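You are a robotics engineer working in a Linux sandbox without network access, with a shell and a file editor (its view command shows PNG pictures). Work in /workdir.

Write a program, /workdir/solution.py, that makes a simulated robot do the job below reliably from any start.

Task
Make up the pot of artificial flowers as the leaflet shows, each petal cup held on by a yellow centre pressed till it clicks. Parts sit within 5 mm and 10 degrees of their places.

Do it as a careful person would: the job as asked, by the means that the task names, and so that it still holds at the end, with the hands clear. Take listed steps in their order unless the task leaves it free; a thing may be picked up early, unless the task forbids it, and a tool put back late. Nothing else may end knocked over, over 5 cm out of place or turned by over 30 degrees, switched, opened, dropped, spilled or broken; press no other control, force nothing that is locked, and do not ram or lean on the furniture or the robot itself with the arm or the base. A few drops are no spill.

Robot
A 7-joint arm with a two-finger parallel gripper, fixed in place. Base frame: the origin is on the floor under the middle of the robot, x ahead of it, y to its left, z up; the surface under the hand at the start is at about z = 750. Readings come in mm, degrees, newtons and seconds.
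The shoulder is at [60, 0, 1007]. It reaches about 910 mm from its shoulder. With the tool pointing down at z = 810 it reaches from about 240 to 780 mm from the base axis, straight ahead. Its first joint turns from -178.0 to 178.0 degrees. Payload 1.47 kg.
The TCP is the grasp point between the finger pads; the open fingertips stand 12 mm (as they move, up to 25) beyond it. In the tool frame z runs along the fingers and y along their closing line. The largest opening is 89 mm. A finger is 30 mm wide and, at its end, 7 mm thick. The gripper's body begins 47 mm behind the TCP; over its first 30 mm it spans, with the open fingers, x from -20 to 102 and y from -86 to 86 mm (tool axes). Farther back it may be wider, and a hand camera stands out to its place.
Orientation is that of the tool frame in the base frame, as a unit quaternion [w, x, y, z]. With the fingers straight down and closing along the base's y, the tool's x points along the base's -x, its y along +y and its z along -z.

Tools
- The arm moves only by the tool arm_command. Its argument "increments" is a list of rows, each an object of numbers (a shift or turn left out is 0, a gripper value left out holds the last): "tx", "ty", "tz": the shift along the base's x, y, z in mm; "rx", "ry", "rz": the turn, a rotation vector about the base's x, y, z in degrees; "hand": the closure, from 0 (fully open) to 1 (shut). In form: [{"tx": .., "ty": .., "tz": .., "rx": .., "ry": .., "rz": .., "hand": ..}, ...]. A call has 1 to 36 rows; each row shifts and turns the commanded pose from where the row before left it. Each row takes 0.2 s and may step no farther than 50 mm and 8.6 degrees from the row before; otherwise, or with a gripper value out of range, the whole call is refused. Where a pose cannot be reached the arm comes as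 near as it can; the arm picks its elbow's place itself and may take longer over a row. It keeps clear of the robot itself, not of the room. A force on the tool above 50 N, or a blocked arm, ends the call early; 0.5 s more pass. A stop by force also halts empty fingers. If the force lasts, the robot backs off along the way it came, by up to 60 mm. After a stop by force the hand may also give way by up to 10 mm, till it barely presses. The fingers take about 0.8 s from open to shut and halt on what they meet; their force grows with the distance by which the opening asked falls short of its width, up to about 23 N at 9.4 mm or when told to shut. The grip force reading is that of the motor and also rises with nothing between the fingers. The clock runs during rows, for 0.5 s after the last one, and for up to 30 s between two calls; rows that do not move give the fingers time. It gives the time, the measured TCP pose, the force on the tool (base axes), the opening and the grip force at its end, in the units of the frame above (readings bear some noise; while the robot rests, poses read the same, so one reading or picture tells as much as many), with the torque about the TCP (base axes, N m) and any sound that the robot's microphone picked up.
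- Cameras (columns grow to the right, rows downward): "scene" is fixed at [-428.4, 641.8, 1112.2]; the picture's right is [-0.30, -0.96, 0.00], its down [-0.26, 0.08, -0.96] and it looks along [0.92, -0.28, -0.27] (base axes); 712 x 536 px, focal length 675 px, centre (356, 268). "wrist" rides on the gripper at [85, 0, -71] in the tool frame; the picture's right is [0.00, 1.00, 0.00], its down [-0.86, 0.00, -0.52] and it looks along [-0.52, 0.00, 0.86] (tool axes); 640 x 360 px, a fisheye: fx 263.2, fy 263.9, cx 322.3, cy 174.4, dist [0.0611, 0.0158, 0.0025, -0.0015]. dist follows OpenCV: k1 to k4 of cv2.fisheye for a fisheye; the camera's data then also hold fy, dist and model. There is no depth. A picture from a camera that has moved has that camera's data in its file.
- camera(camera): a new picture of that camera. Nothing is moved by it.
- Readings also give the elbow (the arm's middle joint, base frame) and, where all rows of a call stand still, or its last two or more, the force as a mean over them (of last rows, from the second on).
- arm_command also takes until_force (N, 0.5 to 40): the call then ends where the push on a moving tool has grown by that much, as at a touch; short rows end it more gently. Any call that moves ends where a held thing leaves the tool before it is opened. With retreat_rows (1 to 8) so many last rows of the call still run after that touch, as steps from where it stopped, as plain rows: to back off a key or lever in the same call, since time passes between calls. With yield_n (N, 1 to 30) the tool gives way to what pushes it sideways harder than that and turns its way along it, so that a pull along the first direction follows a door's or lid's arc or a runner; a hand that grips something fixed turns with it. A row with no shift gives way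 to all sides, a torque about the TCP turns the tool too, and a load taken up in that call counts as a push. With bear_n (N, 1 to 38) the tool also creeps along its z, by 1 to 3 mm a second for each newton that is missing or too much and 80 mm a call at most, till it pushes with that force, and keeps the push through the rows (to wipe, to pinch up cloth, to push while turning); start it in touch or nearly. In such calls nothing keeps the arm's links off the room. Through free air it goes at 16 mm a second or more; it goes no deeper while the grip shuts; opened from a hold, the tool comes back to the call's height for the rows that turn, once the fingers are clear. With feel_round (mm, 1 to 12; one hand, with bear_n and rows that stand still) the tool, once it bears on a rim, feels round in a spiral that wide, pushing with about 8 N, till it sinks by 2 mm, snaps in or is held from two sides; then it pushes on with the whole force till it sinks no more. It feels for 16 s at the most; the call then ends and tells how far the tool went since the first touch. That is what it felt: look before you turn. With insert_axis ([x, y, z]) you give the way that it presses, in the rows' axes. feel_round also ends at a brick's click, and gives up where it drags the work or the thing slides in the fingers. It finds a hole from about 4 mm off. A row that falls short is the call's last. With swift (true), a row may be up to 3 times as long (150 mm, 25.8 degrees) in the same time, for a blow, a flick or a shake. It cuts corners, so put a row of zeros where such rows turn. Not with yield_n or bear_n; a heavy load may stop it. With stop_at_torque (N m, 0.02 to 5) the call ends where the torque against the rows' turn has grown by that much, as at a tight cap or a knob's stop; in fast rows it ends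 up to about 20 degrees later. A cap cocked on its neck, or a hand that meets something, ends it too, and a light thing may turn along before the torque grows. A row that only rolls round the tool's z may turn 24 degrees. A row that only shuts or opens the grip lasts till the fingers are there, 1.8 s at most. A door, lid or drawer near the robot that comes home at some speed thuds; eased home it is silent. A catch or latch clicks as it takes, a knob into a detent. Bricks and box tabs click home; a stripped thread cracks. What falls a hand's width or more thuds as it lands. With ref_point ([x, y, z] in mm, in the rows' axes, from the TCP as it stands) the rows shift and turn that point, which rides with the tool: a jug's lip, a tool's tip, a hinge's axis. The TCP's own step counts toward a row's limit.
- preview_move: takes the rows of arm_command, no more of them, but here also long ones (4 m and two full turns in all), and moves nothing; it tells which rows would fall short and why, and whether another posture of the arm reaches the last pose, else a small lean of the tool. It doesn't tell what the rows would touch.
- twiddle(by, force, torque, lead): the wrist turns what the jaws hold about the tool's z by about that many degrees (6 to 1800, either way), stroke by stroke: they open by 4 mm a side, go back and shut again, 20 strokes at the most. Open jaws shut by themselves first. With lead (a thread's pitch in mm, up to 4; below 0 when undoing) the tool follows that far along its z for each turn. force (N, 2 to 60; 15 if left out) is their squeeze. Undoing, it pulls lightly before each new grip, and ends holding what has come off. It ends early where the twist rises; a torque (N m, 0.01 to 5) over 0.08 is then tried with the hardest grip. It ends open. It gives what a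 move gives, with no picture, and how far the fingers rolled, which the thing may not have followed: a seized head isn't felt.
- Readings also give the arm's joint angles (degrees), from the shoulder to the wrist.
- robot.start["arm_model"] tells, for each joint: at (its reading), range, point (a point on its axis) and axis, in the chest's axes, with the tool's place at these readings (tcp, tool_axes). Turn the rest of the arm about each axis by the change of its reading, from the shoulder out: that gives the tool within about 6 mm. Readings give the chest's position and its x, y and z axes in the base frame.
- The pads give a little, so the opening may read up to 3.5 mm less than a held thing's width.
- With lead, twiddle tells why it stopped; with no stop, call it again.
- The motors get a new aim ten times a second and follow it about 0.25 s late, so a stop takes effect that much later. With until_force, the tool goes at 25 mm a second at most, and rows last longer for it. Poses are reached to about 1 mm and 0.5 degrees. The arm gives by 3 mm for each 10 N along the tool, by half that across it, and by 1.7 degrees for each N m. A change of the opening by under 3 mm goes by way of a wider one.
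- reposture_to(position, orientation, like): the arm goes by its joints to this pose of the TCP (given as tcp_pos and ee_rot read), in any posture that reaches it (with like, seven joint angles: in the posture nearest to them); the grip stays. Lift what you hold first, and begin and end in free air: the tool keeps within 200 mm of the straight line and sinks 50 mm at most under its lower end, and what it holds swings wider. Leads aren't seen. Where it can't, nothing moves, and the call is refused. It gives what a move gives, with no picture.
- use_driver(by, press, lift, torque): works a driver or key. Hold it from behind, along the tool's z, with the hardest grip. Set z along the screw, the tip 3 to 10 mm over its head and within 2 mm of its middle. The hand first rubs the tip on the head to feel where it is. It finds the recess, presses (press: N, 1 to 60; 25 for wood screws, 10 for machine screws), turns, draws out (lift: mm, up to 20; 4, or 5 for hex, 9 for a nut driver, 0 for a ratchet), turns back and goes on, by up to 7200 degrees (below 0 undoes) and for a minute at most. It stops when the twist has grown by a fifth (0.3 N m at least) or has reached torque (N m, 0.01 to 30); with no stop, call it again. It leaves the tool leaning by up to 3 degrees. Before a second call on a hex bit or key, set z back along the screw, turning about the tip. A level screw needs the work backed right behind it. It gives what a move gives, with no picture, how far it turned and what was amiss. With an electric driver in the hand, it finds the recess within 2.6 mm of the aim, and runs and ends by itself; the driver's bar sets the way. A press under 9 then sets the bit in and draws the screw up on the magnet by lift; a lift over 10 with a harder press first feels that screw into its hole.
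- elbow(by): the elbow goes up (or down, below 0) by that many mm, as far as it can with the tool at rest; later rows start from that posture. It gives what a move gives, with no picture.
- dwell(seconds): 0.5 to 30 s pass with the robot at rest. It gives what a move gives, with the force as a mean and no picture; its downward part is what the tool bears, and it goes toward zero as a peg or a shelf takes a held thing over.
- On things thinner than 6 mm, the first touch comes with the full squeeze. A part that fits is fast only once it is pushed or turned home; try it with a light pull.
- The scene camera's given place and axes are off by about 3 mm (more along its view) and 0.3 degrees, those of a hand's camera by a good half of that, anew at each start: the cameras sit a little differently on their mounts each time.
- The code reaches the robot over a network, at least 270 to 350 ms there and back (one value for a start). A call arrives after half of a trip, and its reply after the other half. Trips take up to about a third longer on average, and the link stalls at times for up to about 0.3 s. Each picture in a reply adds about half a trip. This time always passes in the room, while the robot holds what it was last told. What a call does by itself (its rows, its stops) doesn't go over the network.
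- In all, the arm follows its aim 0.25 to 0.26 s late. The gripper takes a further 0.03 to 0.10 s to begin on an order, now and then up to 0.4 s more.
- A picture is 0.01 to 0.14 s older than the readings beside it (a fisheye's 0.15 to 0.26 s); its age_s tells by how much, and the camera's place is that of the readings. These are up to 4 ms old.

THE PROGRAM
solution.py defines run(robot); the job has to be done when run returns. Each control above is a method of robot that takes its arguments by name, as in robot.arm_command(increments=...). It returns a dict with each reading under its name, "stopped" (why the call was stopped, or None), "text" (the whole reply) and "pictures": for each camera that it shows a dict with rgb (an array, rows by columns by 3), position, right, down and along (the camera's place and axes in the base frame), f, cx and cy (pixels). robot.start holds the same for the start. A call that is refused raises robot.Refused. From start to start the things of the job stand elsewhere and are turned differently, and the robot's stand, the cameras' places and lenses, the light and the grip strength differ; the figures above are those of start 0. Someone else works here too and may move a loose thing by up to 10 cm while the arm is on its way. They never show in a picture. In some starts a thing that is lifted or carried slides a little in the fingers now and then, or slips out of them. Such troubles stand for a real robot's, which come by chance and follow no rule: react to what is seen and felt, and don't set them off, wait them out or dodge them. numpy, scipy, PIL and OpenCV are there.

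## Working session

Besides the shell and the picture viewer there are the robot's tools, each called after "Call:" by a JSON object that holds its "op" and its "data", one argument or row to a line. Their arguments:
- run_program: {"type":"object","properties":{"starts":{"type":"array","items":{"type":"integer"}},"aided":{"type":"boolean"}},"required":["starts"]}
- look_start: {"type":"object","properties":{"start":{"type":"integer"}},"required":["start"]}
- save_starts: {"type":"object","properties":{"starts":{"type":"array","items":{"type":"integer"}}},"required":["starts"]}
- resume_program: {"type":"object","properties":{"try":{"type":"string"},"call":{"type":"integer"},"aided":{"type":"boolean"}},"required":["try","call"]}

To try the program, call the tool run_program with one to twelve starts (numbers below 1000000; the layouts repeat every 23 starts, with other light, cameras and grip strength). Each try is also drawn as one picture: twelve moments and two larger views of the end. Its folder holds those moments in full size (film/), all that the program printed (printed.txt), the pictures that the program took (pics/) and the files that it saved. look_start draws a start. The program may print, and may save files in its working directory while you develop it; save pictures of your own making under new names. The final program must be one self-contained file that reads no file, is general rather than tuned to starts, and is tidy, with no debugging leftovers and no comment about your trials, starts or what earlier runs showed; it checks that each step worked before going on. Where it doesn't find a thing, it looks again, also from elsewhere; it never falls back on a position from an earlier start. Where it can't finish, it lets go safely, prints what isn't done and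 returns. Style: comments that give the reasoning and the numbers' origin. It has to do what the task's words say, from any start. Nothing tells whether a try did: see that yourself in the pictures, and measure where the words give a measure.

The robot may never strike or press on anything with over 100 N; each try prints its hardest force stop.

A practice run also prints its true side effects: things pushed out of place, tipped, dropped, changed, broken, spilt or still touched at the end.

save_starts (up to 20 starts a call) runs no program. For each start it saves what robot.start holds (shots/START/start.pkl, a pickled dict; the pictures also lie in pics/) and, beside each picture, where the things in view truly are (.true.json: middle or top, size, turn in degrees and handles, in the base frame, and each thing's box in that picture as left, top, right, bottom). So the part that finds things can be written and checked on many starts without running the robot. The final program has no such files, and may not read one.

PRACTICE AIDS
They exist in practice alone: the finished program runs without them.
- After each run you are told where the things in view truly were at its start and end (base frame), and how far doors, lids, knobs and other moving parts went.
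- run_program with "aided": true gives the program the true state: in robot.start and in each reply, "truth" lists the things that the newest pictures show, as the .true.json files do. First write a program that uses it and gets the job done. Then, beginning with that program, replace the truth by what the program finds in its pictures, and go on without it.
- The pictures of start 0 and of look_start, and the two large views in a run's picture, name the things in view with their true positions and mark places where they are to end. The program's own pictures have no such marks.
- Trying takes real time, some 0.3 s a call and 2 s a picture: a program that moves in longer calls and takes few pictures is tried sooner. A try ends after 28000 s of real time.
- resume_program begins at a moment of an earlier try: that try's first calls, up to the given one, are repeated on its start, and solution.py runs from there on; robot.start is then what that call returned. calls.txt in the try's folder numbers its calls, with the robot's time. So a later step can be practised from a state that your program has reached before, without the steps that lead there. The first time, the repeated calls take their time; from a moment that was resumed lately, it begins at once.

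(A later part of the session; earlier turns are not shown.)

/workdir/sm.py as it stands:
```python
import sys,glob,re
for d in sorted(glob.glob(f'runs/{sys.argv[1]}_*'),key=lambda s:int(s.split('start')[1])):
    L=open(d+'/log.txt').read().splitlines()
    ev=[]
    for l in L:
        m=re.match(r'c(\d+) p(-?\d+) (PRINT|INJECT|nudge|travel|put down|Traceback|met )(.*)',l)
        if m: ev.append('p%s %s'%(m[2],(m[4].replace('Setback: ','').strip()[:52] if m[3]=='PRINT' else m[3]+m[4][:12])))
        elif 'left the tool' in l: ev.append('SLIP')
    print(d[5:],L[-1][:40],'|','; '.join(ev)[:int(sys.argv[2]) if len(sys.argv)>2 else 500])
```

Call:
{"op": "run_program", "data": {
  "starts": [115,124,125,126,127,128,129,130,132,133,134,137]
}}

```text
start 115: the program ran to its end; ended at 1332 s after 546 calls; force stops 0; side effects: none; picture: runs/030_start115/film.png
truly, at the start (base frame, mm): square pot middle [413.0, 414.0, 791.0], turned -50.0 degrees; stem block middle [141.0, 590.0, 775.0], turned -91.0 degrees; flower stem middle [395.0, 579.0, 825.0], turned -45.0 degrees; petal cup middle [481.0, 322.0, 770.0], turned 14.0 degrees; flower stem middle [357.0, 618.0, 825.0], turned -45.0 degrees; petal cup middle [535.0, 223.0, 770.0], turned 122.0 degrees; flower stem middle [318.0, 658.0, 825.0], turned -45.0 degrees; petal cup middle [375.0, 267.0, 770.0], turned 100.0 degrees; flower stem middle [280.0, 697.0, 825.0], turned -45.0 degrees; petal cup middle [472.0, 162.0, 770.0], turned -99.0 degrees; leaf sprig middle [296.0, 510.0, 773.0], turned 169.0 degrees; leaf sprig middle [110.0, 517.0, 771.0], turned -25.0 degrees; leaf sprig middle [235.0, 362.0, 770.0], turned -82.0 degrees; leaf sprig middle [226.0, 593.0, 774.0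], turned 7.0 degrees; bud spike middle [581.0, 369.0, 848.0], turned -45.0 degrees; flower centre middle [622.0, 280.0, 770.0], turned -121.0 degrees
truly, at the end (base frame, mm): square pot middle [413.0, 414.0, 791.0], turned -50.0 degrees; stem block middle [413.0, 415.0, 819.0], turned -50.0 degrees; flower stem middle [392.0, 439.0, 870.0], turned 119.0 degrees; petal cup middle [448.0, 376.0, 927.0], turned 71.0 degrees; flower stem middle [437.0, 435.0, 870.0], turned -6.0 degrees; petal cup middle [454.0, 448.0, 927.0], turned -89.0 degrees; flower stem middle [434.0, 391.0, 870.0], turned 127.0 degrees; petal cup middle [372.0, 381.0, 927.0], turned 25.0 degrees; flower stem middle [389.0, 394.0, 870.0], turned 40.0 degrees; petal cup middle [379.0, 455.0, 927.0], turned 115.0 degrees; leaf sprig middle [453.0, 411.0, 856.0], turned -124.0 degrees; leaf sprig middle [374.0, 418.0, 856.0], turned 129.0 degrees; leaf sprig middle [416.0, 454.0, 855.0], turned 124.0 degrees; leaf sprig middle [410.0, 375.0, 855.0], turned 35.0 degrees; bud spike middle [411.0, 413.0, 896.0], turned -48.0 degrees; flower centre middle [449.0, 375.0, 933.0], turned 29.0 degrees
Setback: the leaf sprig does not show in the fingers.
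Setback: the leaf sprig does not show in the fingers.
The pot of flowers is made up.

start 124: the program ran to its end; ended at 1476 s after 552 calls; force stops 0; side effects: none; picture: runs/030_start124/film.png
truly, at the start (base frame, mm): square pot middle [436.0, 354.0, 791.0], turned -43.0 degrees; stem block middle [314.0, 261.0, 775.0], turned 153.0 degrees; flower stem middle [399.0, 491.0, 825.0], turned -43.0 degrees; petal cup middle [473.0, 200.0, 770.0], turned 59.0 degrees; flower stem middle [358.0, 528.0, 825.0], turned -43.0 degrees; petal cup middle [535.0, 167.0, 770.0], turned -43.0 degrees; flower stem middle [318.0, 566.0, 825.0], turned -43.0 degrees; petal cup middle [383.0, 105.0, 764.0], turned -141.0 degrees; flower stem middle [278.0, 603.0, 825.0], turned -43.0 degrees; petal cup middle [478.0, 56.0, 770.0], turned -165.0 degrees; leaf sprig middle [306.0, 497.0, 773.0], turned 151.0 degrees; leaf sprig middle [275.0, 540.0, 775.0], turned 84.0 degrees; leaf sprig middle [260.0, 307.0, 780.0], turned 179.0 degrees; leaf sprig middle [119.0, 430.0, 773.0], turned -127.0 degrees; bud spike middle [594.0, 289.0, 848.0], turned -43.0 degrees; flower centre middle [675.0, 246.0, 770.0], turned -160.0 degrees
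truly, at the end (base frame, mm): square pot middle [436.0, 354.0, 791.0], turned -43.0 degrees; stem block middle [436.0, 354.0, 819.0], turned 137.0 degrees; flower stem middle [457.0, 378.0, 870.0], turned 103.0 degrees; petal cup middle [471.0, 393.0, 927.0], turned -180.0 degrees; flower stem middle [413.0, 376.0, 870.0], turned -55.0 degrees; petal cup middle [400.0, 315.0, 927.0], turned 66.0 degrees; flower stem middle [415.0, 330.0, 870.0], turned -145.0 degrees; petal cup middle [476.0, 319.0, 927.0], turned -62.0 degrees; flower stem middle [460.0, 333.0, 870.0], turned 95.0 degrees; petal cup middle [399.0, 391.0, 927.0], turned 58.0 degrees; leaf sprig middle [476.0, 356.0, 855.0], turned 132.0 degrees; leaf sprig middle [437.0, 314.0, 855.0], turned -37.0 degrees; leaf sprig middle [397.0, 352.0, 856.0], turned 50.0 degrees; leaf sprig middle [435.0, 394.0, 855.0], turned -139.0 degrees; bud spike middle [435.0, 357.0, 896.0], turned -163.0 degrees; flower centre middle [477.0, 318.0, 933.0], turned -139.0 degrees
Setback: a finger met something on its way to the leaf sprig.
Setback: a finger met something on its way to the leaf sprig.
Setback: a finger met something on its way to the leaf sprig.
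The pot of flowers is made up.

start 125: the program ran to its end; ended at 1157 s after 507 calls; force stops 0; side effects: none; picture: runs/030_start125/film.png
truly, at the start (base frame, mm): square pot middle [386.0, 508.0, 791.0], turned 112.0 degrees; stem block middle [238.0, 391.0, 775.0], turned -139.0 degrees; flower stem middle [335.0, 632.0, 825.0], turned -45.0 degrees; petal cup middle [422.0, 401.0, 770.0], turned 135.0 degrees; flower stem middle [296.0, 671.0, 825.0], turned -45.0 degrees; petal cup middle [503.0, 321.0, 770.0], turned 170.0 degrees; flower stem middle [257.0, 710.0, 825.0], turned -45.0 degrees; petal cup middle [330.0, 322.0, 770.0], turned -171.0 degrees; flower stem middle [218.0, 749.0, 825.0], turned -45.0 degrees; petal cup middle [383.0, 170.0, 764.0], turned -143.0 degrees; leaf sprig middle [282.0, 589.0, 773.0], turned -147.0 degrees; leaf sprig middle [55.0, 610.0, 773.0], turned -43.0 degrees; leaf sprig middle [122.0, 489.0, 773.0], turned -116.0 degrees; leaf sprig middle [95.0, 679.0, 770.0], turned -132.0 degrees; bud spike middle [522.0, 424.0, 848.0], turned -45.0 degrees; flower centre middle [655.0, 347.0, 770.0], turned -61.0 degrees
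truly, at the end (base frame, mm): square pot middle [386.0, 508.0, 791.0], turned 112.0 degrees; stem block middle [386.0, 509.0, 819.0], turned -158.0 degrees; flower stem middle [415.0, 522.0, 870.0], turned -13.0 degrees; petal cup middle [408.0, 461.0, 927.0], turned -116.0 degrees; flower stem middle [375.0, 539.0, 870.0], turned 69.0 degrees; petal cup middle [434.0, 531.0, 927.0], turned 138.0 degrees; flower stem middle [357.0, 497.0, 870.0], turned 24.0 degrees; petal cup middle [367.0, 558.0, 927.0], turned 96.0 degrees; flower stem middle [399.0, 480.0, 870.0], turned 148.0 degrees; petal cup middle [337.0, 490.0, 927.0], turned 5.0 degrees; leaf sprig middle [423.0, 494.0, 856.0], turned -151.0 degrees; leaf sprig middle [371.0, 472.0, 855.0], turned 27.0 degrees; leaf sprig middle [349.0, 524.0, 855.0], turned -72.0 degrees; leaf sprig middle [401.0, 546.0, 856.0], turned -52.0 degrees; bud spike middle [389.0, 510.0, 896.0], turned 30.0 degrees; flower centre middle [367.0, 559.0, 933.0], turned 97.0 degrees
The pot of flowers is made up.

start 126: the program ran to its end; ended at 1077 s after 483 calls; force stops 0; side effects: none; picture: runs/030_start126/film.png
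truly, at the start (base frame, mm): square pot middle [469.0, 383.0, 791.0], turned 87.0 degrees; stem block middle [307.0, 293.0, 775.0], turned -45.0 degrees; flower stem middle [370.0, 526.0, 825.0], turned -45.0 degrees; petal cup middle [434.0, 258.0, 770.0], turned -45.0 degrees; flower stem middle [331.0, 565.0, 825.0], turned -45.0 degrees; petal cup middle [461.0, 197.0, 770.0], turned -134.0 degrees; flower stem middle [292.0, 604.0, 825.0], turned -45.0 degrees; petal cup middle [296.0, 186.0, 764.0], turned -163.0 degrees; flower stem middle [254.0, 643.0, 825.0], turned -45.0 degrees; petal cup middle [421.0, 88.0, 770.0], turned 131.0 degrees; leaf sprig middle [249.0, 451.0, 773.0], turned -138.0 degrees; leaf sprig middle [267.0, 509.0, 773.0], turned -3.0 degrees; leaf sprig middle [219.0, 321.0, 773.0], turned 44.0 degrees; leaf sprig middle [120.0, 588.0, 765.0], turned 170.0 degrees; bud spike middle [558.0, 317.0, 848.0], turned -45.0 degrees; flower centre middle [682.0, 272.0, 770.0], turned 150.0 degrees
truly, at the end (base frame, mm): square pot middle [469.0, 383.0, 791.0], turned 87.0 degrees; stem block middle [468.0, 382.0, 819.0], turned -2.0 degrees; flower stem middle [469.0, 414.0, 870.0], turned 76.0 degrees; petal cup middle [468.0, 330.0, 927.0], turned -81.0 degrees; flower stem middle [468.0, 350.0, 870.0], turned -104.0 degrees; petal cup middle [416.0, 385.0, 927.0], turned 97.0 degrees; flower stem middle [437.0, 384.0, 870.0], turned -47.0 degrees; petal cup middle [521.0, 382.0, 927.0], turned 135.0 degrees; flower stem middle [500.0, 382.0, 870.0], turned -15.0 degrees; petal cup middle [468.0, 435.0, 927.0], turned 27.0 degrees; leaf sprig middle [441.0, 412.0, 855.0], turned -176.0 degrees; leaf sprig middle [497.0, 410.0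, 855.0], turned 123.0 degrees; leaf sprig middle [439.0, 355.0, 855.0], turned -4.0 degrees; leaf sprig middle [495.0, 353.0, 856.0], turned 133.0 degrees; bud spike middle [470.0, 380.0, 896.0], turned -15.0 degrees; flower centre middle [468.0, 436.0, 933.0], turned -45.0 degrees
The pot of flowers is made up.

start 127: the program ran to its end; ended at 1161 s after 525 calls; force stops 0; side effects: none; picture: runs/030_start127/film.png
truly, at the start (base frame, mm): square pot middle [434.0, 408.0, 791.0], turned -163.0 degrees; stem block middle [248.0, 352.0, 775.0], turned -45.0 degrees; flower stem middle [342.0, 554.0, 825.0], turned -45.0 degrees; petal cup middle [404.0, 285.0, 770.0], turned -45.0 degrees; flower stem middle [303.0, 593.0, 825.0], turned -45.0 degrees; petal cup middle [473.0, 187.0, 770.0], turned 139.0 degrees; flower stem middle [264.0, 632.0, 825.0], turned -45.0 degrees; petal cup middle [314.0, 237.0, 770.0], turned 156.0 degrees; flower stem middle [226.0, 671.0, 825.0], turned -45.0 degrees; petal cup middle [362.0, 142.0, 770.0], turned -20.0 degrees; leaf sprig middle [332.0, 443.0, 773.0], turned 34.0 degrees; leaf sprig middle [169.0, 371.0, 773.0], turned 13.0 degrees; leaf sprig middle [80.0, 450.0, 773.0], turned 47.0 degrees; leaf sprig middle [126.0, 538.0, 773.0], turned 35.0 degrees; bud spike middle [528.0, 344.0, 848.0], turned -45.0 degrees; flower centre middle [640.0, 309.0, 770.0], turned 138.0 degrees
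truly, at the end (base frame, mm): square pot middle [434.0, 408.0, 791.0], turned -163.0 degrees; stem block middle [435.0, 409.0, 819.0], turned -73.0 degrees; flower stem middle [404.0, 400.0, 870.0], turned 4.0 degrees; petal cup middle [449.0, 358.0, 927.0], turned -71.0 degrees; flower stem middle [426.0, 440.0, 870.0], turned 94.0 degrees; petal cup middle [421.0, 460.0, 927.0], turned -81.0 degrees; flower stem middle [443.0, 378.0, 870.0], turned 95.0 degrees; petal cup middle [384.0, 395.0, 927.0], turned 54.0 degrees; flower stem middle [465.0, 418.0, 870.0], turned -19.0 degrees; petal cup middle [485.0, 423.0, 927.0], turned 137.0 degrees; leaf sprig middle [415.0, 374.0, 855.0], turned 1.0 degrees; leaf sprig middle [399.0, 428.0, 855.0], turned -66.0 degrees; leaf sprig middle [453.0, 444.0, 855.0], turned -131.0 degrees; leaf sprig middle [470.0, 390.0, 855.0], turned 75.0 degrees; bud spike middle [436.0, 407.0, 896.0], turned -45.0 degrees; flower centre middle [449.0, 357.0, 933.0], turned 133.0 degrees
Setback: the petal cup is not where it was taken to be.
The pot of flowers is made up.

start 128: the program ran to its end; ended at 1589 s after 665 calls; force stops 0; side effects: none; picture: runs/030_start128/film.png
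truly, at the start (base frame, mm): square pot middle [344.0, 492.0, 791.0], turned -44.0 degrees; stem block middle [199.0, 404.0, 775.0], turned -89.0 degrees; flower stem middle [309.0, 629.0, 825.0], turned -44.0 degrees; petal cup middle [416.0, 391.0, 770.0], turned -47.0 degrees; flower stem middle [269.0, 667.0, 825.0], turned -44.0 degrees; petal cup middle [458.0, 301.0, 770.0], turned -149.0 degrees; flower stem middle [230.0, 705.0, 825.0], turned -44.0 degrees; petal cup middle [269.0, 319.0, 770.0], turned -6.0 degrees; flower stem middle [190.0, 743.0, 825.0], turned -44.0 degrees; petal cup middle [326.0, 260.0, 770.0], turned 87.0 degrees; leaf sprig middle [206.0, 563.0, 788.0], turned 175.0 degrees; leaf sprig middle [69.0, 682.0, 768.0], turned 133.0 degrees; leaf sprig middle [462.0, 548.0, 768.0], turned 125.0 degrees; leaf sprig middle [172.0, 526.0, 773.0], turned 41.0 degrees; bud spike middle [501.0, 425.0, 848.0], turned -44.0 degrees; flower centre middle [616.0, 377.0, 770.0], turned 56.0 degrees
truly, at the end (base frame, mm): square pot middle [344.0, 492.0, 791.0], turned -44.0 degrees; stem block middle [345.0, 492.0, 819.0], turned -134.0 degrees; flower stem middle [367.0, 515.0, 870.0], turned 11.0 degrees; petal cup middle [384.0, 457.0, 927.0], turned -35.0 degrees; flower stem middle [322.0, 470.0, 870.0], turned 34.0 degrees; petal cup middle [307.0, 455.0, 927.0], turned 128.0 degrees; flower stem middle [322.0, 515.0, 870.0], turned 79.0 degrees; petal cup middle [382.0, 530.0, 927.0], turned 122.0 degrees; flower stem middle [368.0, 471.0, 870.0], turned 150.0 degrees; petal cup middle [308.0, 530.0, 927.0], turned -74.0 degrees; leaf sprig middle [385.0, 494.0, 855.0], turned 132.0 degrees; leaf sprig middle [304.0, 492.0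, 855.0], turned -79.0 degrees; leaf sprig middle [346.0, 452.0, 855.0], turned 40.0 degrees; leaf sprig middle [344.0, 532.0, 855.0], turned 142.0 degrees; bud spike middle [345.0, 492.0, 896.0], turned -44.0 degrees; flower centre middle [383.0, 531.0, 933.0], turned -28.0 degrees
Setback: it slipped out of the fingers.
Setback: the petal cup is not where it was taken to be.
Setback: the petal cup cannot be grasped where it is.
Setback: the petal cup cannot be grasped where it is.
Setback: the petal cup cannot be grasped where it is.
Setback: the petal cup cannot be grasped where it is.
Setback: the petal cup cannot be grasped where it is.
Setback: the petal cup cannot be grasped where it is.
Setback: the petal cup cannot be grasped where it is.
Setback: the petal cup cannot be grasped where it is.
The pot of flowers is made up.

start 129: the program ran to its end; ended at 1095 s after 491 calls; force stops 0; side effects: none; picture: runs/030_start129/film.png
truly, at the start (base frame, mm): square pot middle [564.0, -76.0, 791.0], turned -32.0 degrees; stem block middle [374.0, -60.0, 775.0], turned -90.0 degrees; flower stem middle [584.0, 60.0, 825.0], turned -90.0 degrees; petal cup middle [401.0, -141.0, 770.0], turned 120.0 degrees; flower stem middle [584.0, 115.0, 825.0], turned -90.0 degrees; petal cup middle [456.0, -266.0, 770.0], turned -125.0 degrees; flower stem middle [584.0, 170.0, 825.0], turned -90.0 degrees; petal cup middle [309.0, -160.0, 770.0], turned 149.0 degrees; flower stem middle [584.0, 225.0, 825.0], turned -90.0 degrees; petal cup middle [290.0, -258.0, 764.0], turned -138.0 degrees; leaf sprig middle [407.0, 217.0, 773.0], turned -173.0 degrees; leaf sprig middle [463.0, 282.0, 768.0], turned -41.0 degrees; leaf sprig middle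 [415.0, 6.0, 773.0], turned -6.0 degrees; leaf sprig middle [340.0, 200.0, 772.0], turned -108.0 degrees; bud spike middle [569.0, -220.0, 848.0], turned -90.0 degrees; flower centre middle [608.0, -288.0, 770.0], turned -119.0 degrees
truly, at the end (base frame, mm): square pot middle [564.0, -76.0, 791.0], turned -32.0 degrees; stem block middle [563.0, -76.0, 819.0], turned -32.0 degrees; flower stem middle [580.0, -49.0, 870.0], turned -156.0 degrees; petal cup middle [591.0, -32.0, 927.0], turned -69.0 degrees; flower stem middle [547.0, -104.0, 870.0], turned 23.0 degrees; petal cup middle [518.0, -48.0, 927.0], turned -36.0 degrees; flower stem middle [536.0, -59.0, 870.0], turned -67.0 degrees; petal cup middle [536.0, -122.0, 927.0], turned -30.0 degrees; flower stem middle [590.0, -93.0, 870.0], turned -45.0 degrees; petal cup middle [608.0, -103.0, 927.0], turned -133.0 degrees; leaf sprig middle [524.0, -86.0, 855.0], turned -37.0 degrees; leaf sprig middle [572.0, -115.0, 856.0], turned 141.0 degrees; leaf sprig middle [555.0, -37.0, 855.0], turned 150.0 degrees; leaf sprig middle [602.0, -67.0, 856.0], turned -106.0 degrees; bud spike middle [563.0, -79.0, 896.0], turned -90.0 degrees; flower centre middle [609.0, -104.0, 933.0], turned -139.0 degrees
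Setback: the petal cup is not where it was taken to be.
The pot of flowers is made up.

start 130: the program ran to its end; ended at 1144 s after 525 calls; force stops 0; side effects: none; picture: runs/030_start130/film.png
truly, at the start (base frame, mm): square pot middle [461.0, -8.0, 791.0], turned -90.0 degrees; stem block middle [304.0, 22.0, 775.0], turned -69.0 degrees; flower stem middle [536.0, 112.0, 825.0], turned -90.0 degrees; petal cup middle [375.0, -102.0, 770.0], turned 177.0 degrees; flower stem middle [536.0, 167.0, 825.0], turned -90.0 degrees; petal cup middle [354.0, -188.0, 770.0], turned 139.0 degrees; flower stem middle [535.0, 222.0, 825.0], turned -90.0 degrees; petal cup middle [270.0, -59.0, 770.0], turned -17.0 degrees; flower stem middle [535.0, 277.0, 825.0], turned -90.0 degrees; petal cup middle [269.0, -196.0, 770.0], turned 153.0 degrees; leaf sprig middle [458.0, 97.0, 773.0], turned 90.0 degrees; leaf sprig middle [407.0, 284.0, 773.0], turned -110.0 degrees; leaf sprig middle [247.0, 75.0, 770.0], turned -21.0 degrees; leaf sprig middle [368.0, 316.0, 768.0], turned 134.0 degrees; bud spike middle [522.0, -168.0, 848.0], turned -90.0 degrees; flower centre middle [562.0, -220.0, 770.0], turned 69.0 degrees
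truly, at the end (base frame, mm): square pot middle [461.0, -8.0, 791.0], turned -90.0 degrees; stem block middle [461.0, -8.0, 819.0], turned -90.0 degrees; flower stem middle [461.0, 24.0, 870.0], turned -125.0 degrees; petal cup middle [461.0, -61.0, 927.0], turned 166.0 degrees; flower stem middle [429.0, -8.0, 870.0], turned -35.0 degrees; petal cup middle [513.0, -6.0, 927.0], turned 111.0 degrees; flower stem middle [493.0, -8.0, 870.0], turned 35.0 degrees; petal cup middle [408.0, -7.0, 927.0], turned 138.0 degrees; flower stem middle [461.0, -40.0, 870.0], turned -124.0 degrees; petal cup middle [462.0, 44.0, 927.0], turned -179.0 degrees; leaf sprig middle [489.0, -37.0, 855.0], turned 3.0 degrees; leaf sprig middle [432.0, 20.0, 855.0], turned -84.0 degrees; leaf sprig middle [432.0, -37.0, 855.0], turned -55.0 degrees; leaf sprig middle [489.0, 20.0, 855.0], turned -173.0 degrees; bud spike middle [458.0, -8.0, 896.0], turned -90.0 degrees; flower centre middle [515.0, -7.0, 933.0], turned -155.0 degrees
The pot of flowers is made up.

start 132: the program ran to its end; ended at 1409 s after 595 calls; force stops 0; side effects: none; picture: runs/030_start132/film.png
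truly, at the start (base frame, mm): square pot middle [471.0, 393.0, 791.0], turned -95.0 degrees; stem block middle [371.0, 324.0, 775.0], turned 132.0 degrees; flower stem middle [366.0, 520.0, 825.0], turned -44.0 degrees; petal cup middle [434.0, 252.0, 770.0], turned -44.0 degrees; flower stem middle [327.0, 558.0, 825.0], turned -44.0 degrees; petal cup middle [495.0, 193.0, 770.0], turned -44.0 degrees; flower stem middle [287.0, 596.0, 825.0], turned -44.0 degrees; petal cup middle [337.0, 192.0, 770.0], turned -7.0 degrees; flower stem middle [248.0, 634.0, 825.0], turned -44.0 degrees; petal cup middle [398.0, 131.0, 770.0], turned 146.0 degrees; leaf sprig middle [53.0, 529.0, 768.0], turned 22.0 degrees; leaf sprig middle [103.0, 590.0, 768.0], turned 38.0 degrees; leaf sprig middle [283.0, 517.0, 778.0], turned 142.0 degrees; leaf sprig middle [152.0, 384.0, 773.0], turned -24.0 degrees; bud spike middle [557.0, 314.0, 848.0], turned -44.0 degrees; flower centre middle [635.0, 284.0, 770.0], turned -98.0 degrees
truly, at the end (base frame, mm): square pot middle [471.0, 393.0, 791.0], turned -95.0 degrees; stem block middle [470.0, 394.0, 819.0], turned 85.0 degrees; flower stem middle [438.0, 397.0, 870.0], turned -16.0 degrees; petal cup middle [468.0, 341.0, 927.0], turned -82.0 degrees; flower stem middle [502.0, 391.0, 870.0], turned -17.0 degrees; petal cup middle [522.0, 389.0, 927.0], turned 118.0 degrees; flower stem middle [473.0, 426.0, 870.0], turned 74.0 degrees; petal cup middle [418.0, 400.0, 927.0], turned -131.0 degrees; flower stem middle [468.0, 362.0, 870.0], turned 73.0 degrees; petal cup middle [476.0, 446.0, 927.0], turned 42.0 degrees; leaf sprig middle [440.0, 368.0, 856.0], turned 90.0 degrees; leaf sprig middle [500.0, 420.0,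 856.0], turned -59.0 degrees; leaf sprig middle [496.0, 364.0, 855.0], turned 112.0 degrees; leaf sprig middle [444.0, 425.0, 855.0], turned -110.0 degrees; bud spike middle [471.0, 391.0, 896.0], turned -47.0 degrees; flower centre middle [416.0, 400.0, 933.0], turned 126.0 degrees
The pot of flowers is made up.

start 133: the program ran to its end; ended at 1461 s after 610 calls; force stops 0; side effects: none; picture: runs/030_start133/film.png
truly, at the start (base frame, mm): square pot middle [398.0, 462.0, 791.0], turned -46.0 degrees; stem block middle [324.0, 365.0, 775.0], turned 104.0 degrees; flower stem middle [369.0, 601.0, 825.0], turned -46.0 degrees; petal cup middle [461.0, 329.0, 770.0], turned -41.0 degrees; flower stem middle [331.0, 641.0, 825.0], turned -46.0 degrees; petal cup middle [546.0, 280.0, 770.0], turned -140.0 degrees; flower stem middle [293.0, 680.0, 825.0], turned -46.0 degrees; petal cup middle [360.0, 240.0, 770.0], turned -8.0 degrees; flower stem middle [255.0, 720.0, 825.0], turned -46.0 degrees; petal cup middle [442.0, 197.0, 770.0], turned 57.0 degrees; leaf sprig middle [234.0, 523.0, 773.0], turned -111.0 degrees; leaf sprig middle [32.0, 539.0, 768.0], turned -118.0 degrees; leaf sprig middle [212.0, 388.0, 772.0], turned -6.0 degrees; leaf sprig middle [124.0, 579.0, 773.0], turned 12.0 degrees; bud spike middle [552.0, 389.0, 848.0], turned -46.0 degrees; flower centre middle [718.0, 307.0, 756.0], turned -138.0 degrees
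truly, at the end (base frame, mm): square pot middle [400.0, 457.0, 791.0], turned -47.0 degrees; stem block middle [399.0, 457.0, 819.0], turned -137.0 degrees; flower stem middle [421.0, 479.0, 870.0], turned 8.0 degrees; petal cup middle [360.0, 422.0, 927.0], turned -161.0 degrees; flower stem middle [377.0, 480.0, 870.0], turned 121.0 degrees; petal cup middle [436.0, 419.0, 927.0], turned 173.0 degrees; flower stem middle [375.0, 435.0, 870.0], turned 39.0 degrees; petal cup middle [363.0, 495.0, 927.0], turned -173.0 degrees; flower stem middle [421.0, 434.0, 870.0], turned 98.0 degrees; petal cup middle [436.0, 494.0, 927.0], turned 28.0 degrees; leaf sprig middle [439.0, 456.0, 855.0], turned 90.0 degrees; leaf sprig middle [400.0, 497.0, 855.0], turned 141.0 degrees; leaf sprig middle [359.0, 458.0, 855.0], turned -121.0 degrees; leaf sprig middle [397.0, 417.0, 855.0], turned -32.0 degrees; bud spike middle [401.0, 457.0, 896.0], turned 18.0 degrees; flower centre middle [437.0, 418.0, 933.0], turned -154.0 degrees
Setback: it slipped out of the fingers.
Setback: the stem block is not where it was taken to be.
The pot of flowers is made up.

start 134: the program ran to its end; ended at 1538 s after 709 calls; force stops 0; side effects: none; picture: runs/030_start134/film.png
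truly, at the start (base frame, mm): square pot middle [320.0, 460.0, 791.0], turned -46.0 degrees; stem block middle [249.0, 369.0, 775.0], turned -36.0 degrees; flower stem middle [291.0, 598.0, 825.0], turned -46.0 degrees; petal cup middle [349.0, 328.0, 770.0], turned -46.0 degrees; flower stem middle [253.0, 638.0, 825.0], turned -46.0 degrees; petal cup middle [422.0, 255.0, 770.0], turned 73.0 degrees; flower stem middle [215.0, 678.0, 825.0], turned -46.0 degrees; petal cup middle [301.0, 280.0, 771.0], turned -15.0 degrees; flower stem middle [177.0, 717.0, 825.0], turned -46.0 degrees; petal cup middle [321.0, 193.0, 770.0], turned -60.0 degrees; leaf sprig middle [139.0, 406.0, 773.0], turned -152.0 degrees; leaf sprig middle [-11.0, 602.0, 770.0], turned -72.0 degrees; leaf sprig middle [138.0, 544.0, 773.0], turned 24.0 degrees; leaf sprig middle [41.0, 497.0, 773.0], turned 22.0 degrees; bud spike middle [475.0, 387.0, 848.0], turned -46.0 degrees; flower centre middle [550.0, 269.0, 770.0], turned 6.0 degrees
truly, at the end (base frame, mm): square pot middle [320.0, 460.0, 791.0], turned -46.0 degrees; stem block middle [320.0, 460.0, 819.0], turned -46.0 degrees; flower stem middle [342.0, 483.0, 870.0], turned 166.0 degrees; petal cup middle [357.0, 423.0, 927.0], turned -57.0 degrees; flower stem middle [298.0, 484.0, 870.0], turned 122.0 degrees; petal cup middle [284.0, 499.0, 927.0], turned -96.0 degrees; flower stem middle [296.0, 438.0, 870.0], turned -3.0 degrees; petal cup middle [281.0, 425.0, 927.0], turned 22.0 degrees; flower stem middle [342.0, 438.0, 870.0], turned 131.0 degrees; petal cup middle [357.0, 497.0, 927.0], turned 122.0 degrees; leaf sprig middle [319.0, 420.0, 855.0], turned 39.0 degrees; leaf sprig middle [320.0, 500.0,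 855.0], turned 149.0 degrees; leaf sprig middle [359.0, 459.0, 856.0], turned -54.0 degrees; leaf sprig middle [280.0, 461.0, 856.0], turned 119.0 degrees; bud spike middle [320.0, 463.0, 896.0], turned -36.0 degrees; flower centre middle [283.0, 500.0, 933.0], turned 19.0 degrees
Setback: the flower centre does not go in.
Setback: the robot refused a move (it found no way there; nothing moved).
The pot of flowers is made up.

start 137: the program ran to its end; ended at 1267 s after 543 calls; force stops 0; side effects: none; picture: runs/030_start137/film.png
truly, at the start (base frame, mm): square pot middle [531.0, -149.0, 791.0], turned -9.0 degrees; stem block middle [423.0, -107.0, 775.0], turned -180.0 degrees; flower stem middle [585.0, 40.0, 825.0], turned -91.0 degrees; petal cup middle [438.0, -193.0, 770.0], turned -91.0 degrees; flower stem middle [586.0, 95.0, 825.0], turned -91.0 degrees; petal cup middle [420.0, -259.0, 770.0], turned -93.0 degrees; flower stem middle [587.0, 150.0, 825.0], turned -91.0 degrees; petal cup middle [338.0, -200.0, 770.0], turned 64.0 degrees; flower stem middle [587.0, 205.0, 825.0], turned -91.0 degrees; petal cup middle [336.0, -277.0, 771.0], turned -90.0 degrees; leaf sprig middle [466.0, -13.0, 773.0], turned -110.0 degrees; leaf sprig middle [451.0, 60.0, 775.0], turned 18.0 degrees; leaf sprig middle [563.0, -40.0, 773.0], turned -68.0 degrees; leaf sprig middle [363.0, -22.0, 773.0], turned 132.0 degrees; bud spike middle [568.0, -240.0, 848.0], turned -91.0 degrees; flower centre middle [592.0, -319.0, 770.0], turned -38.0 degrees
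truly, at the end (base frame, mm): square pot middle [531.0, -149.0, 791.0], turned -9.0 degrees; stem block middle [532.0, -148.0, 819.0], turned -99.0 degrees; flower stem middle [563.0, -152.0, 870.0], turned 26.0 degrees; petal cup middle [584.0, -155.0, 927.0], turned 147.0 degrees; flower stem middle [537.0, -117.0, 870.0], turned -134.0 degrees; petal cup middle [480.0, -139.0, 927.0], turned -37.0 degrees; flower stem middle [500.0, -143.0, 870.0], turned -44.0 degrees; petal cup middle [524.0, -201.0, 927.0], turned -103.0 degrees; flower stem middle [527.0, -180.0, 870.0], turned 47.0 degrees; petal cup middle [541.0, -97.0, 927.0], turned 126.0 degrees; leaf sprig middle [555.0, -181.0, 855.0], turned 6.0 degrees; leaf sprig middle [500.0, -173.0, 855.0], turned -10.0 degrees; leaf sprig middle [508.0, -116.0, 855.0], turned -92.0 degrees; leaf sprig middle [564.0, -125.0, 855.0], turned 86.0 degrees; bud spike middle [532.0, -146.0, 896.0], turned -101.0 degrees; flower centre middle [478.0, -139.0, 933.0], turned -75.0 degrees
The pot of flowers is made up.
```

```bash
cd /workdir; python sm.py 030 700; grep "==\|PRINT" runs/030_start128/log.txt | cut -d' ' -f2- | uniq -c -f1 | tail -32 | cut -c1-80
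```

```text
030_start115 c546 p151 END cpu 63 real 1932 | p39 the leaf sprig does not show in the fingers.; p39 put down leaf sprig ; p53 the leaf sprig does not show in the fingers.; p53 put down leaf sprig ; p151 The pot of flowers is made up.
030_start124 c552 p156 END cpu 209 real 2178 | p36 put down leaf sprig ; p44 nudge 5.47 [8.7 3; p47 met (36 77 -11 4; p47 a finger met something on its way to the leaf sprig.; p50 met (26 77 10 4 ; p50 a finger met something on its way to the leaf sprig.; p53 met (26 77 10 4 ; p53 a finger met something on its way to the leaf sprig.; p55 nudge 6.44 [8.6 3; p58 put down leaf sprig ; p156 The pot of flowers is made up.
030_start125 c507 p141 END cpu 62 real 1771 | p42 put down leaf sprig ; p99 put down petal cup [; p141 The pot of flowers is made up.
030_start126 c483 p140 END cpu 63 real 1748 | p44 put down leaf sprig ; p140 The pot of flowers is made up.
030_start127 c525 p143 END cpu 58 real 1771 | p42 put down leaf sprig ; p82 the petal cup is not where it was taken to be.; p143 The pot of flowers is made up.
030_start128 c665 p183 END cpu 210 real 2525 | p44 put down leaf sprig ; p53 travel: reposture ; p53 put down leaf sprig ; SLIP; p57 it slipped out of the fingers.; p63 put down leaf sprig ; p122 the petal cup is not where it was taken to be.; p127 the petal cup cannot be grasped where it is.; p129 the petal cup cannot be grasped where it is.; p131 the petal cup cannot be grasped where it is.; p133 the petal cup cannot be grasped where it is.; p135 the petal cup cannot be grasped where it is.; p137 the petal cup cannot be grasped where it is.; p139 the petal cup cannot be grasped where it is.; p141 the petal cup cannot be grasped where it is.; p183 The pot of flowers is made up.
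030_start129 c491 p146 END cpu 48 real 1709 | p83 the petal cup is not where it was taken to be.; p146 The pot of flowers is made up.
030_start130 c525 p142 END cpu 65 real 1829 | p44 put down leaf sprig ; p142 The pot of flowers is made up.
030_start132 c595 p165 END cpu 89 real 2236 | p52 put down leaf sprig ; p138 put down flower cent; p141 put down flower cent; p146 put down flower cent; p165 The pot of flowers is made up.
030_start133 c610 p161 END cpu 84 real 2295 | SLIP; p17 it slipped out of the fingers.; p22 the stem block is not where it was taken to be.; p46 travel: reposture ; p140 put down flower cent; p143 put down flower cent; p148 put down flower cent; p161 The pot of flowers is made up.
030_start134 c708 p179 END cpu 78 real 2409 | p38 put down leaf sprig ; p47 put down leaf sprig ; p133 the flower centre does not go in.; p133 put down flower cent; p167 travel: reposture ; p167 the robot refused a move (it found no way there; not; p167 travel: reposture ; p167 put down bud spike [; p179 The pot of flowers is made up.
030_start137 c543 p151 END cpu 78 real 1881 | p32 put down leaf sprig ; p49 put down leaf sprig ; p106 put down petal cup [; p138 put down flower cent; p151 The pot of flowers is made up.
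      1 p69 == flower stem (1 0)
      1 p75 == flower stem (0 1)
      1 p81 == flower stem (-1 0)
      1 p87 == flower stem (0 -1)
      1 p93 == petal cup (1 0)
      1 p101 == petal cup (0 1)
      1 p109 == petal cup (-1 0)
      1 p117 == petal cup (0 -1)
      1 p122 PRINT Setback: the petal cup is not where it was taken to be.
      1 p125 == petal cup (0 -1)
      1 p127 PRINT Setback: the petal cup cannot be grasped where it is.
      1 p127 == petal cup (0 -1)
      1 p129 PRINT Setback: the petal cup cannot be grasped where it is.
      1 p129 == petal cup (0 -1)
      1 p131 PRINT Setback: the petal cup cannot be grasped where it is.
      1 p131 == petal cup (0 -1)
      1 p133 PRINT Setback: the petal cup cannot be grasped where it is.
      1 p133 == petal cup (0 -1)
      1 p135 PRINT Setback: the petal cup cannot be grasped where it is.
      1 p135 == petal cup (0 -1)
      1 p137 PRINT Setback: the petal cup cannot be grasped where it is.
      1 p137 == petal cup (0 -1)
      1 p139 PRINT Setback: the petal cup cannot be grasped where it is.
      1 p139 == petal cup (0 -1)
      1 p141 PRINT Setback: the petal cup cannot be grasped where it is.
      1 p141 == flower centre (1 0)
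      1 p148 == flower centre (0 1)
      1 p155 == flower centre (-1 0)
      1 p162 == bud spike (0 0)
      1 p168 == petal cup (0 -1)
      1 p176 == flower centre (0 -1)
      1 p183 PRINT The pot of flowers is made up.
```

```bash
cd /workdir && wc -l src/*.py && cat lg.sh && grep -n "" runs/030_start128/printed.txt | tail -40 | cut -c1-220
```

```text
   133 src/a_geom.py
   142 src/b_picture.py
   351 src/c_parts.py
    94 src/d_fit.py
   298 src/e_find.py
   227 src/f_arm.py
   561 src/g_worker.py
   430 src/h_job.py
  2236 total
#!/bin/bash
# lg.sh RUN pattern before after [nth]
f=runs/$1/log.txt
n=$(grep -n -- "$2" $f | sed -n "${5:-1}p" | cut -d: -f1)
sed -n "$((n-$3>0?n-$3:1)),$((n+$4))p" $f | grep -v "elbow\|out of reach" | sed 's/the force on the tool changed by as much as was asked; the commanded pose now lies on the row.s line, as far along as the tool got//' | cut -c1-${W:-175}
1:Setback: it slipped out of the fingers.
2:Setback: the petal cup is not where it was taken to be.
3:Setback: the petal cup cannot be grasped where it is.
4:Setback: the petal cup cannot be grasped where it is.
5:Setback: the petal cup cannot be grasped where it is.
6:Setback: the petal cup cannot be grasped where it is.
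7:Setback: the petal cup cannot be grasped where it is.
8:Setback: the petal cup cannot be grasped where it is.
9:Setback: the petal cup cannot be grasped where it is.
10:Setback: the petal cup cannot be grasped where it is.
11:The pot of flowers is made up.
```

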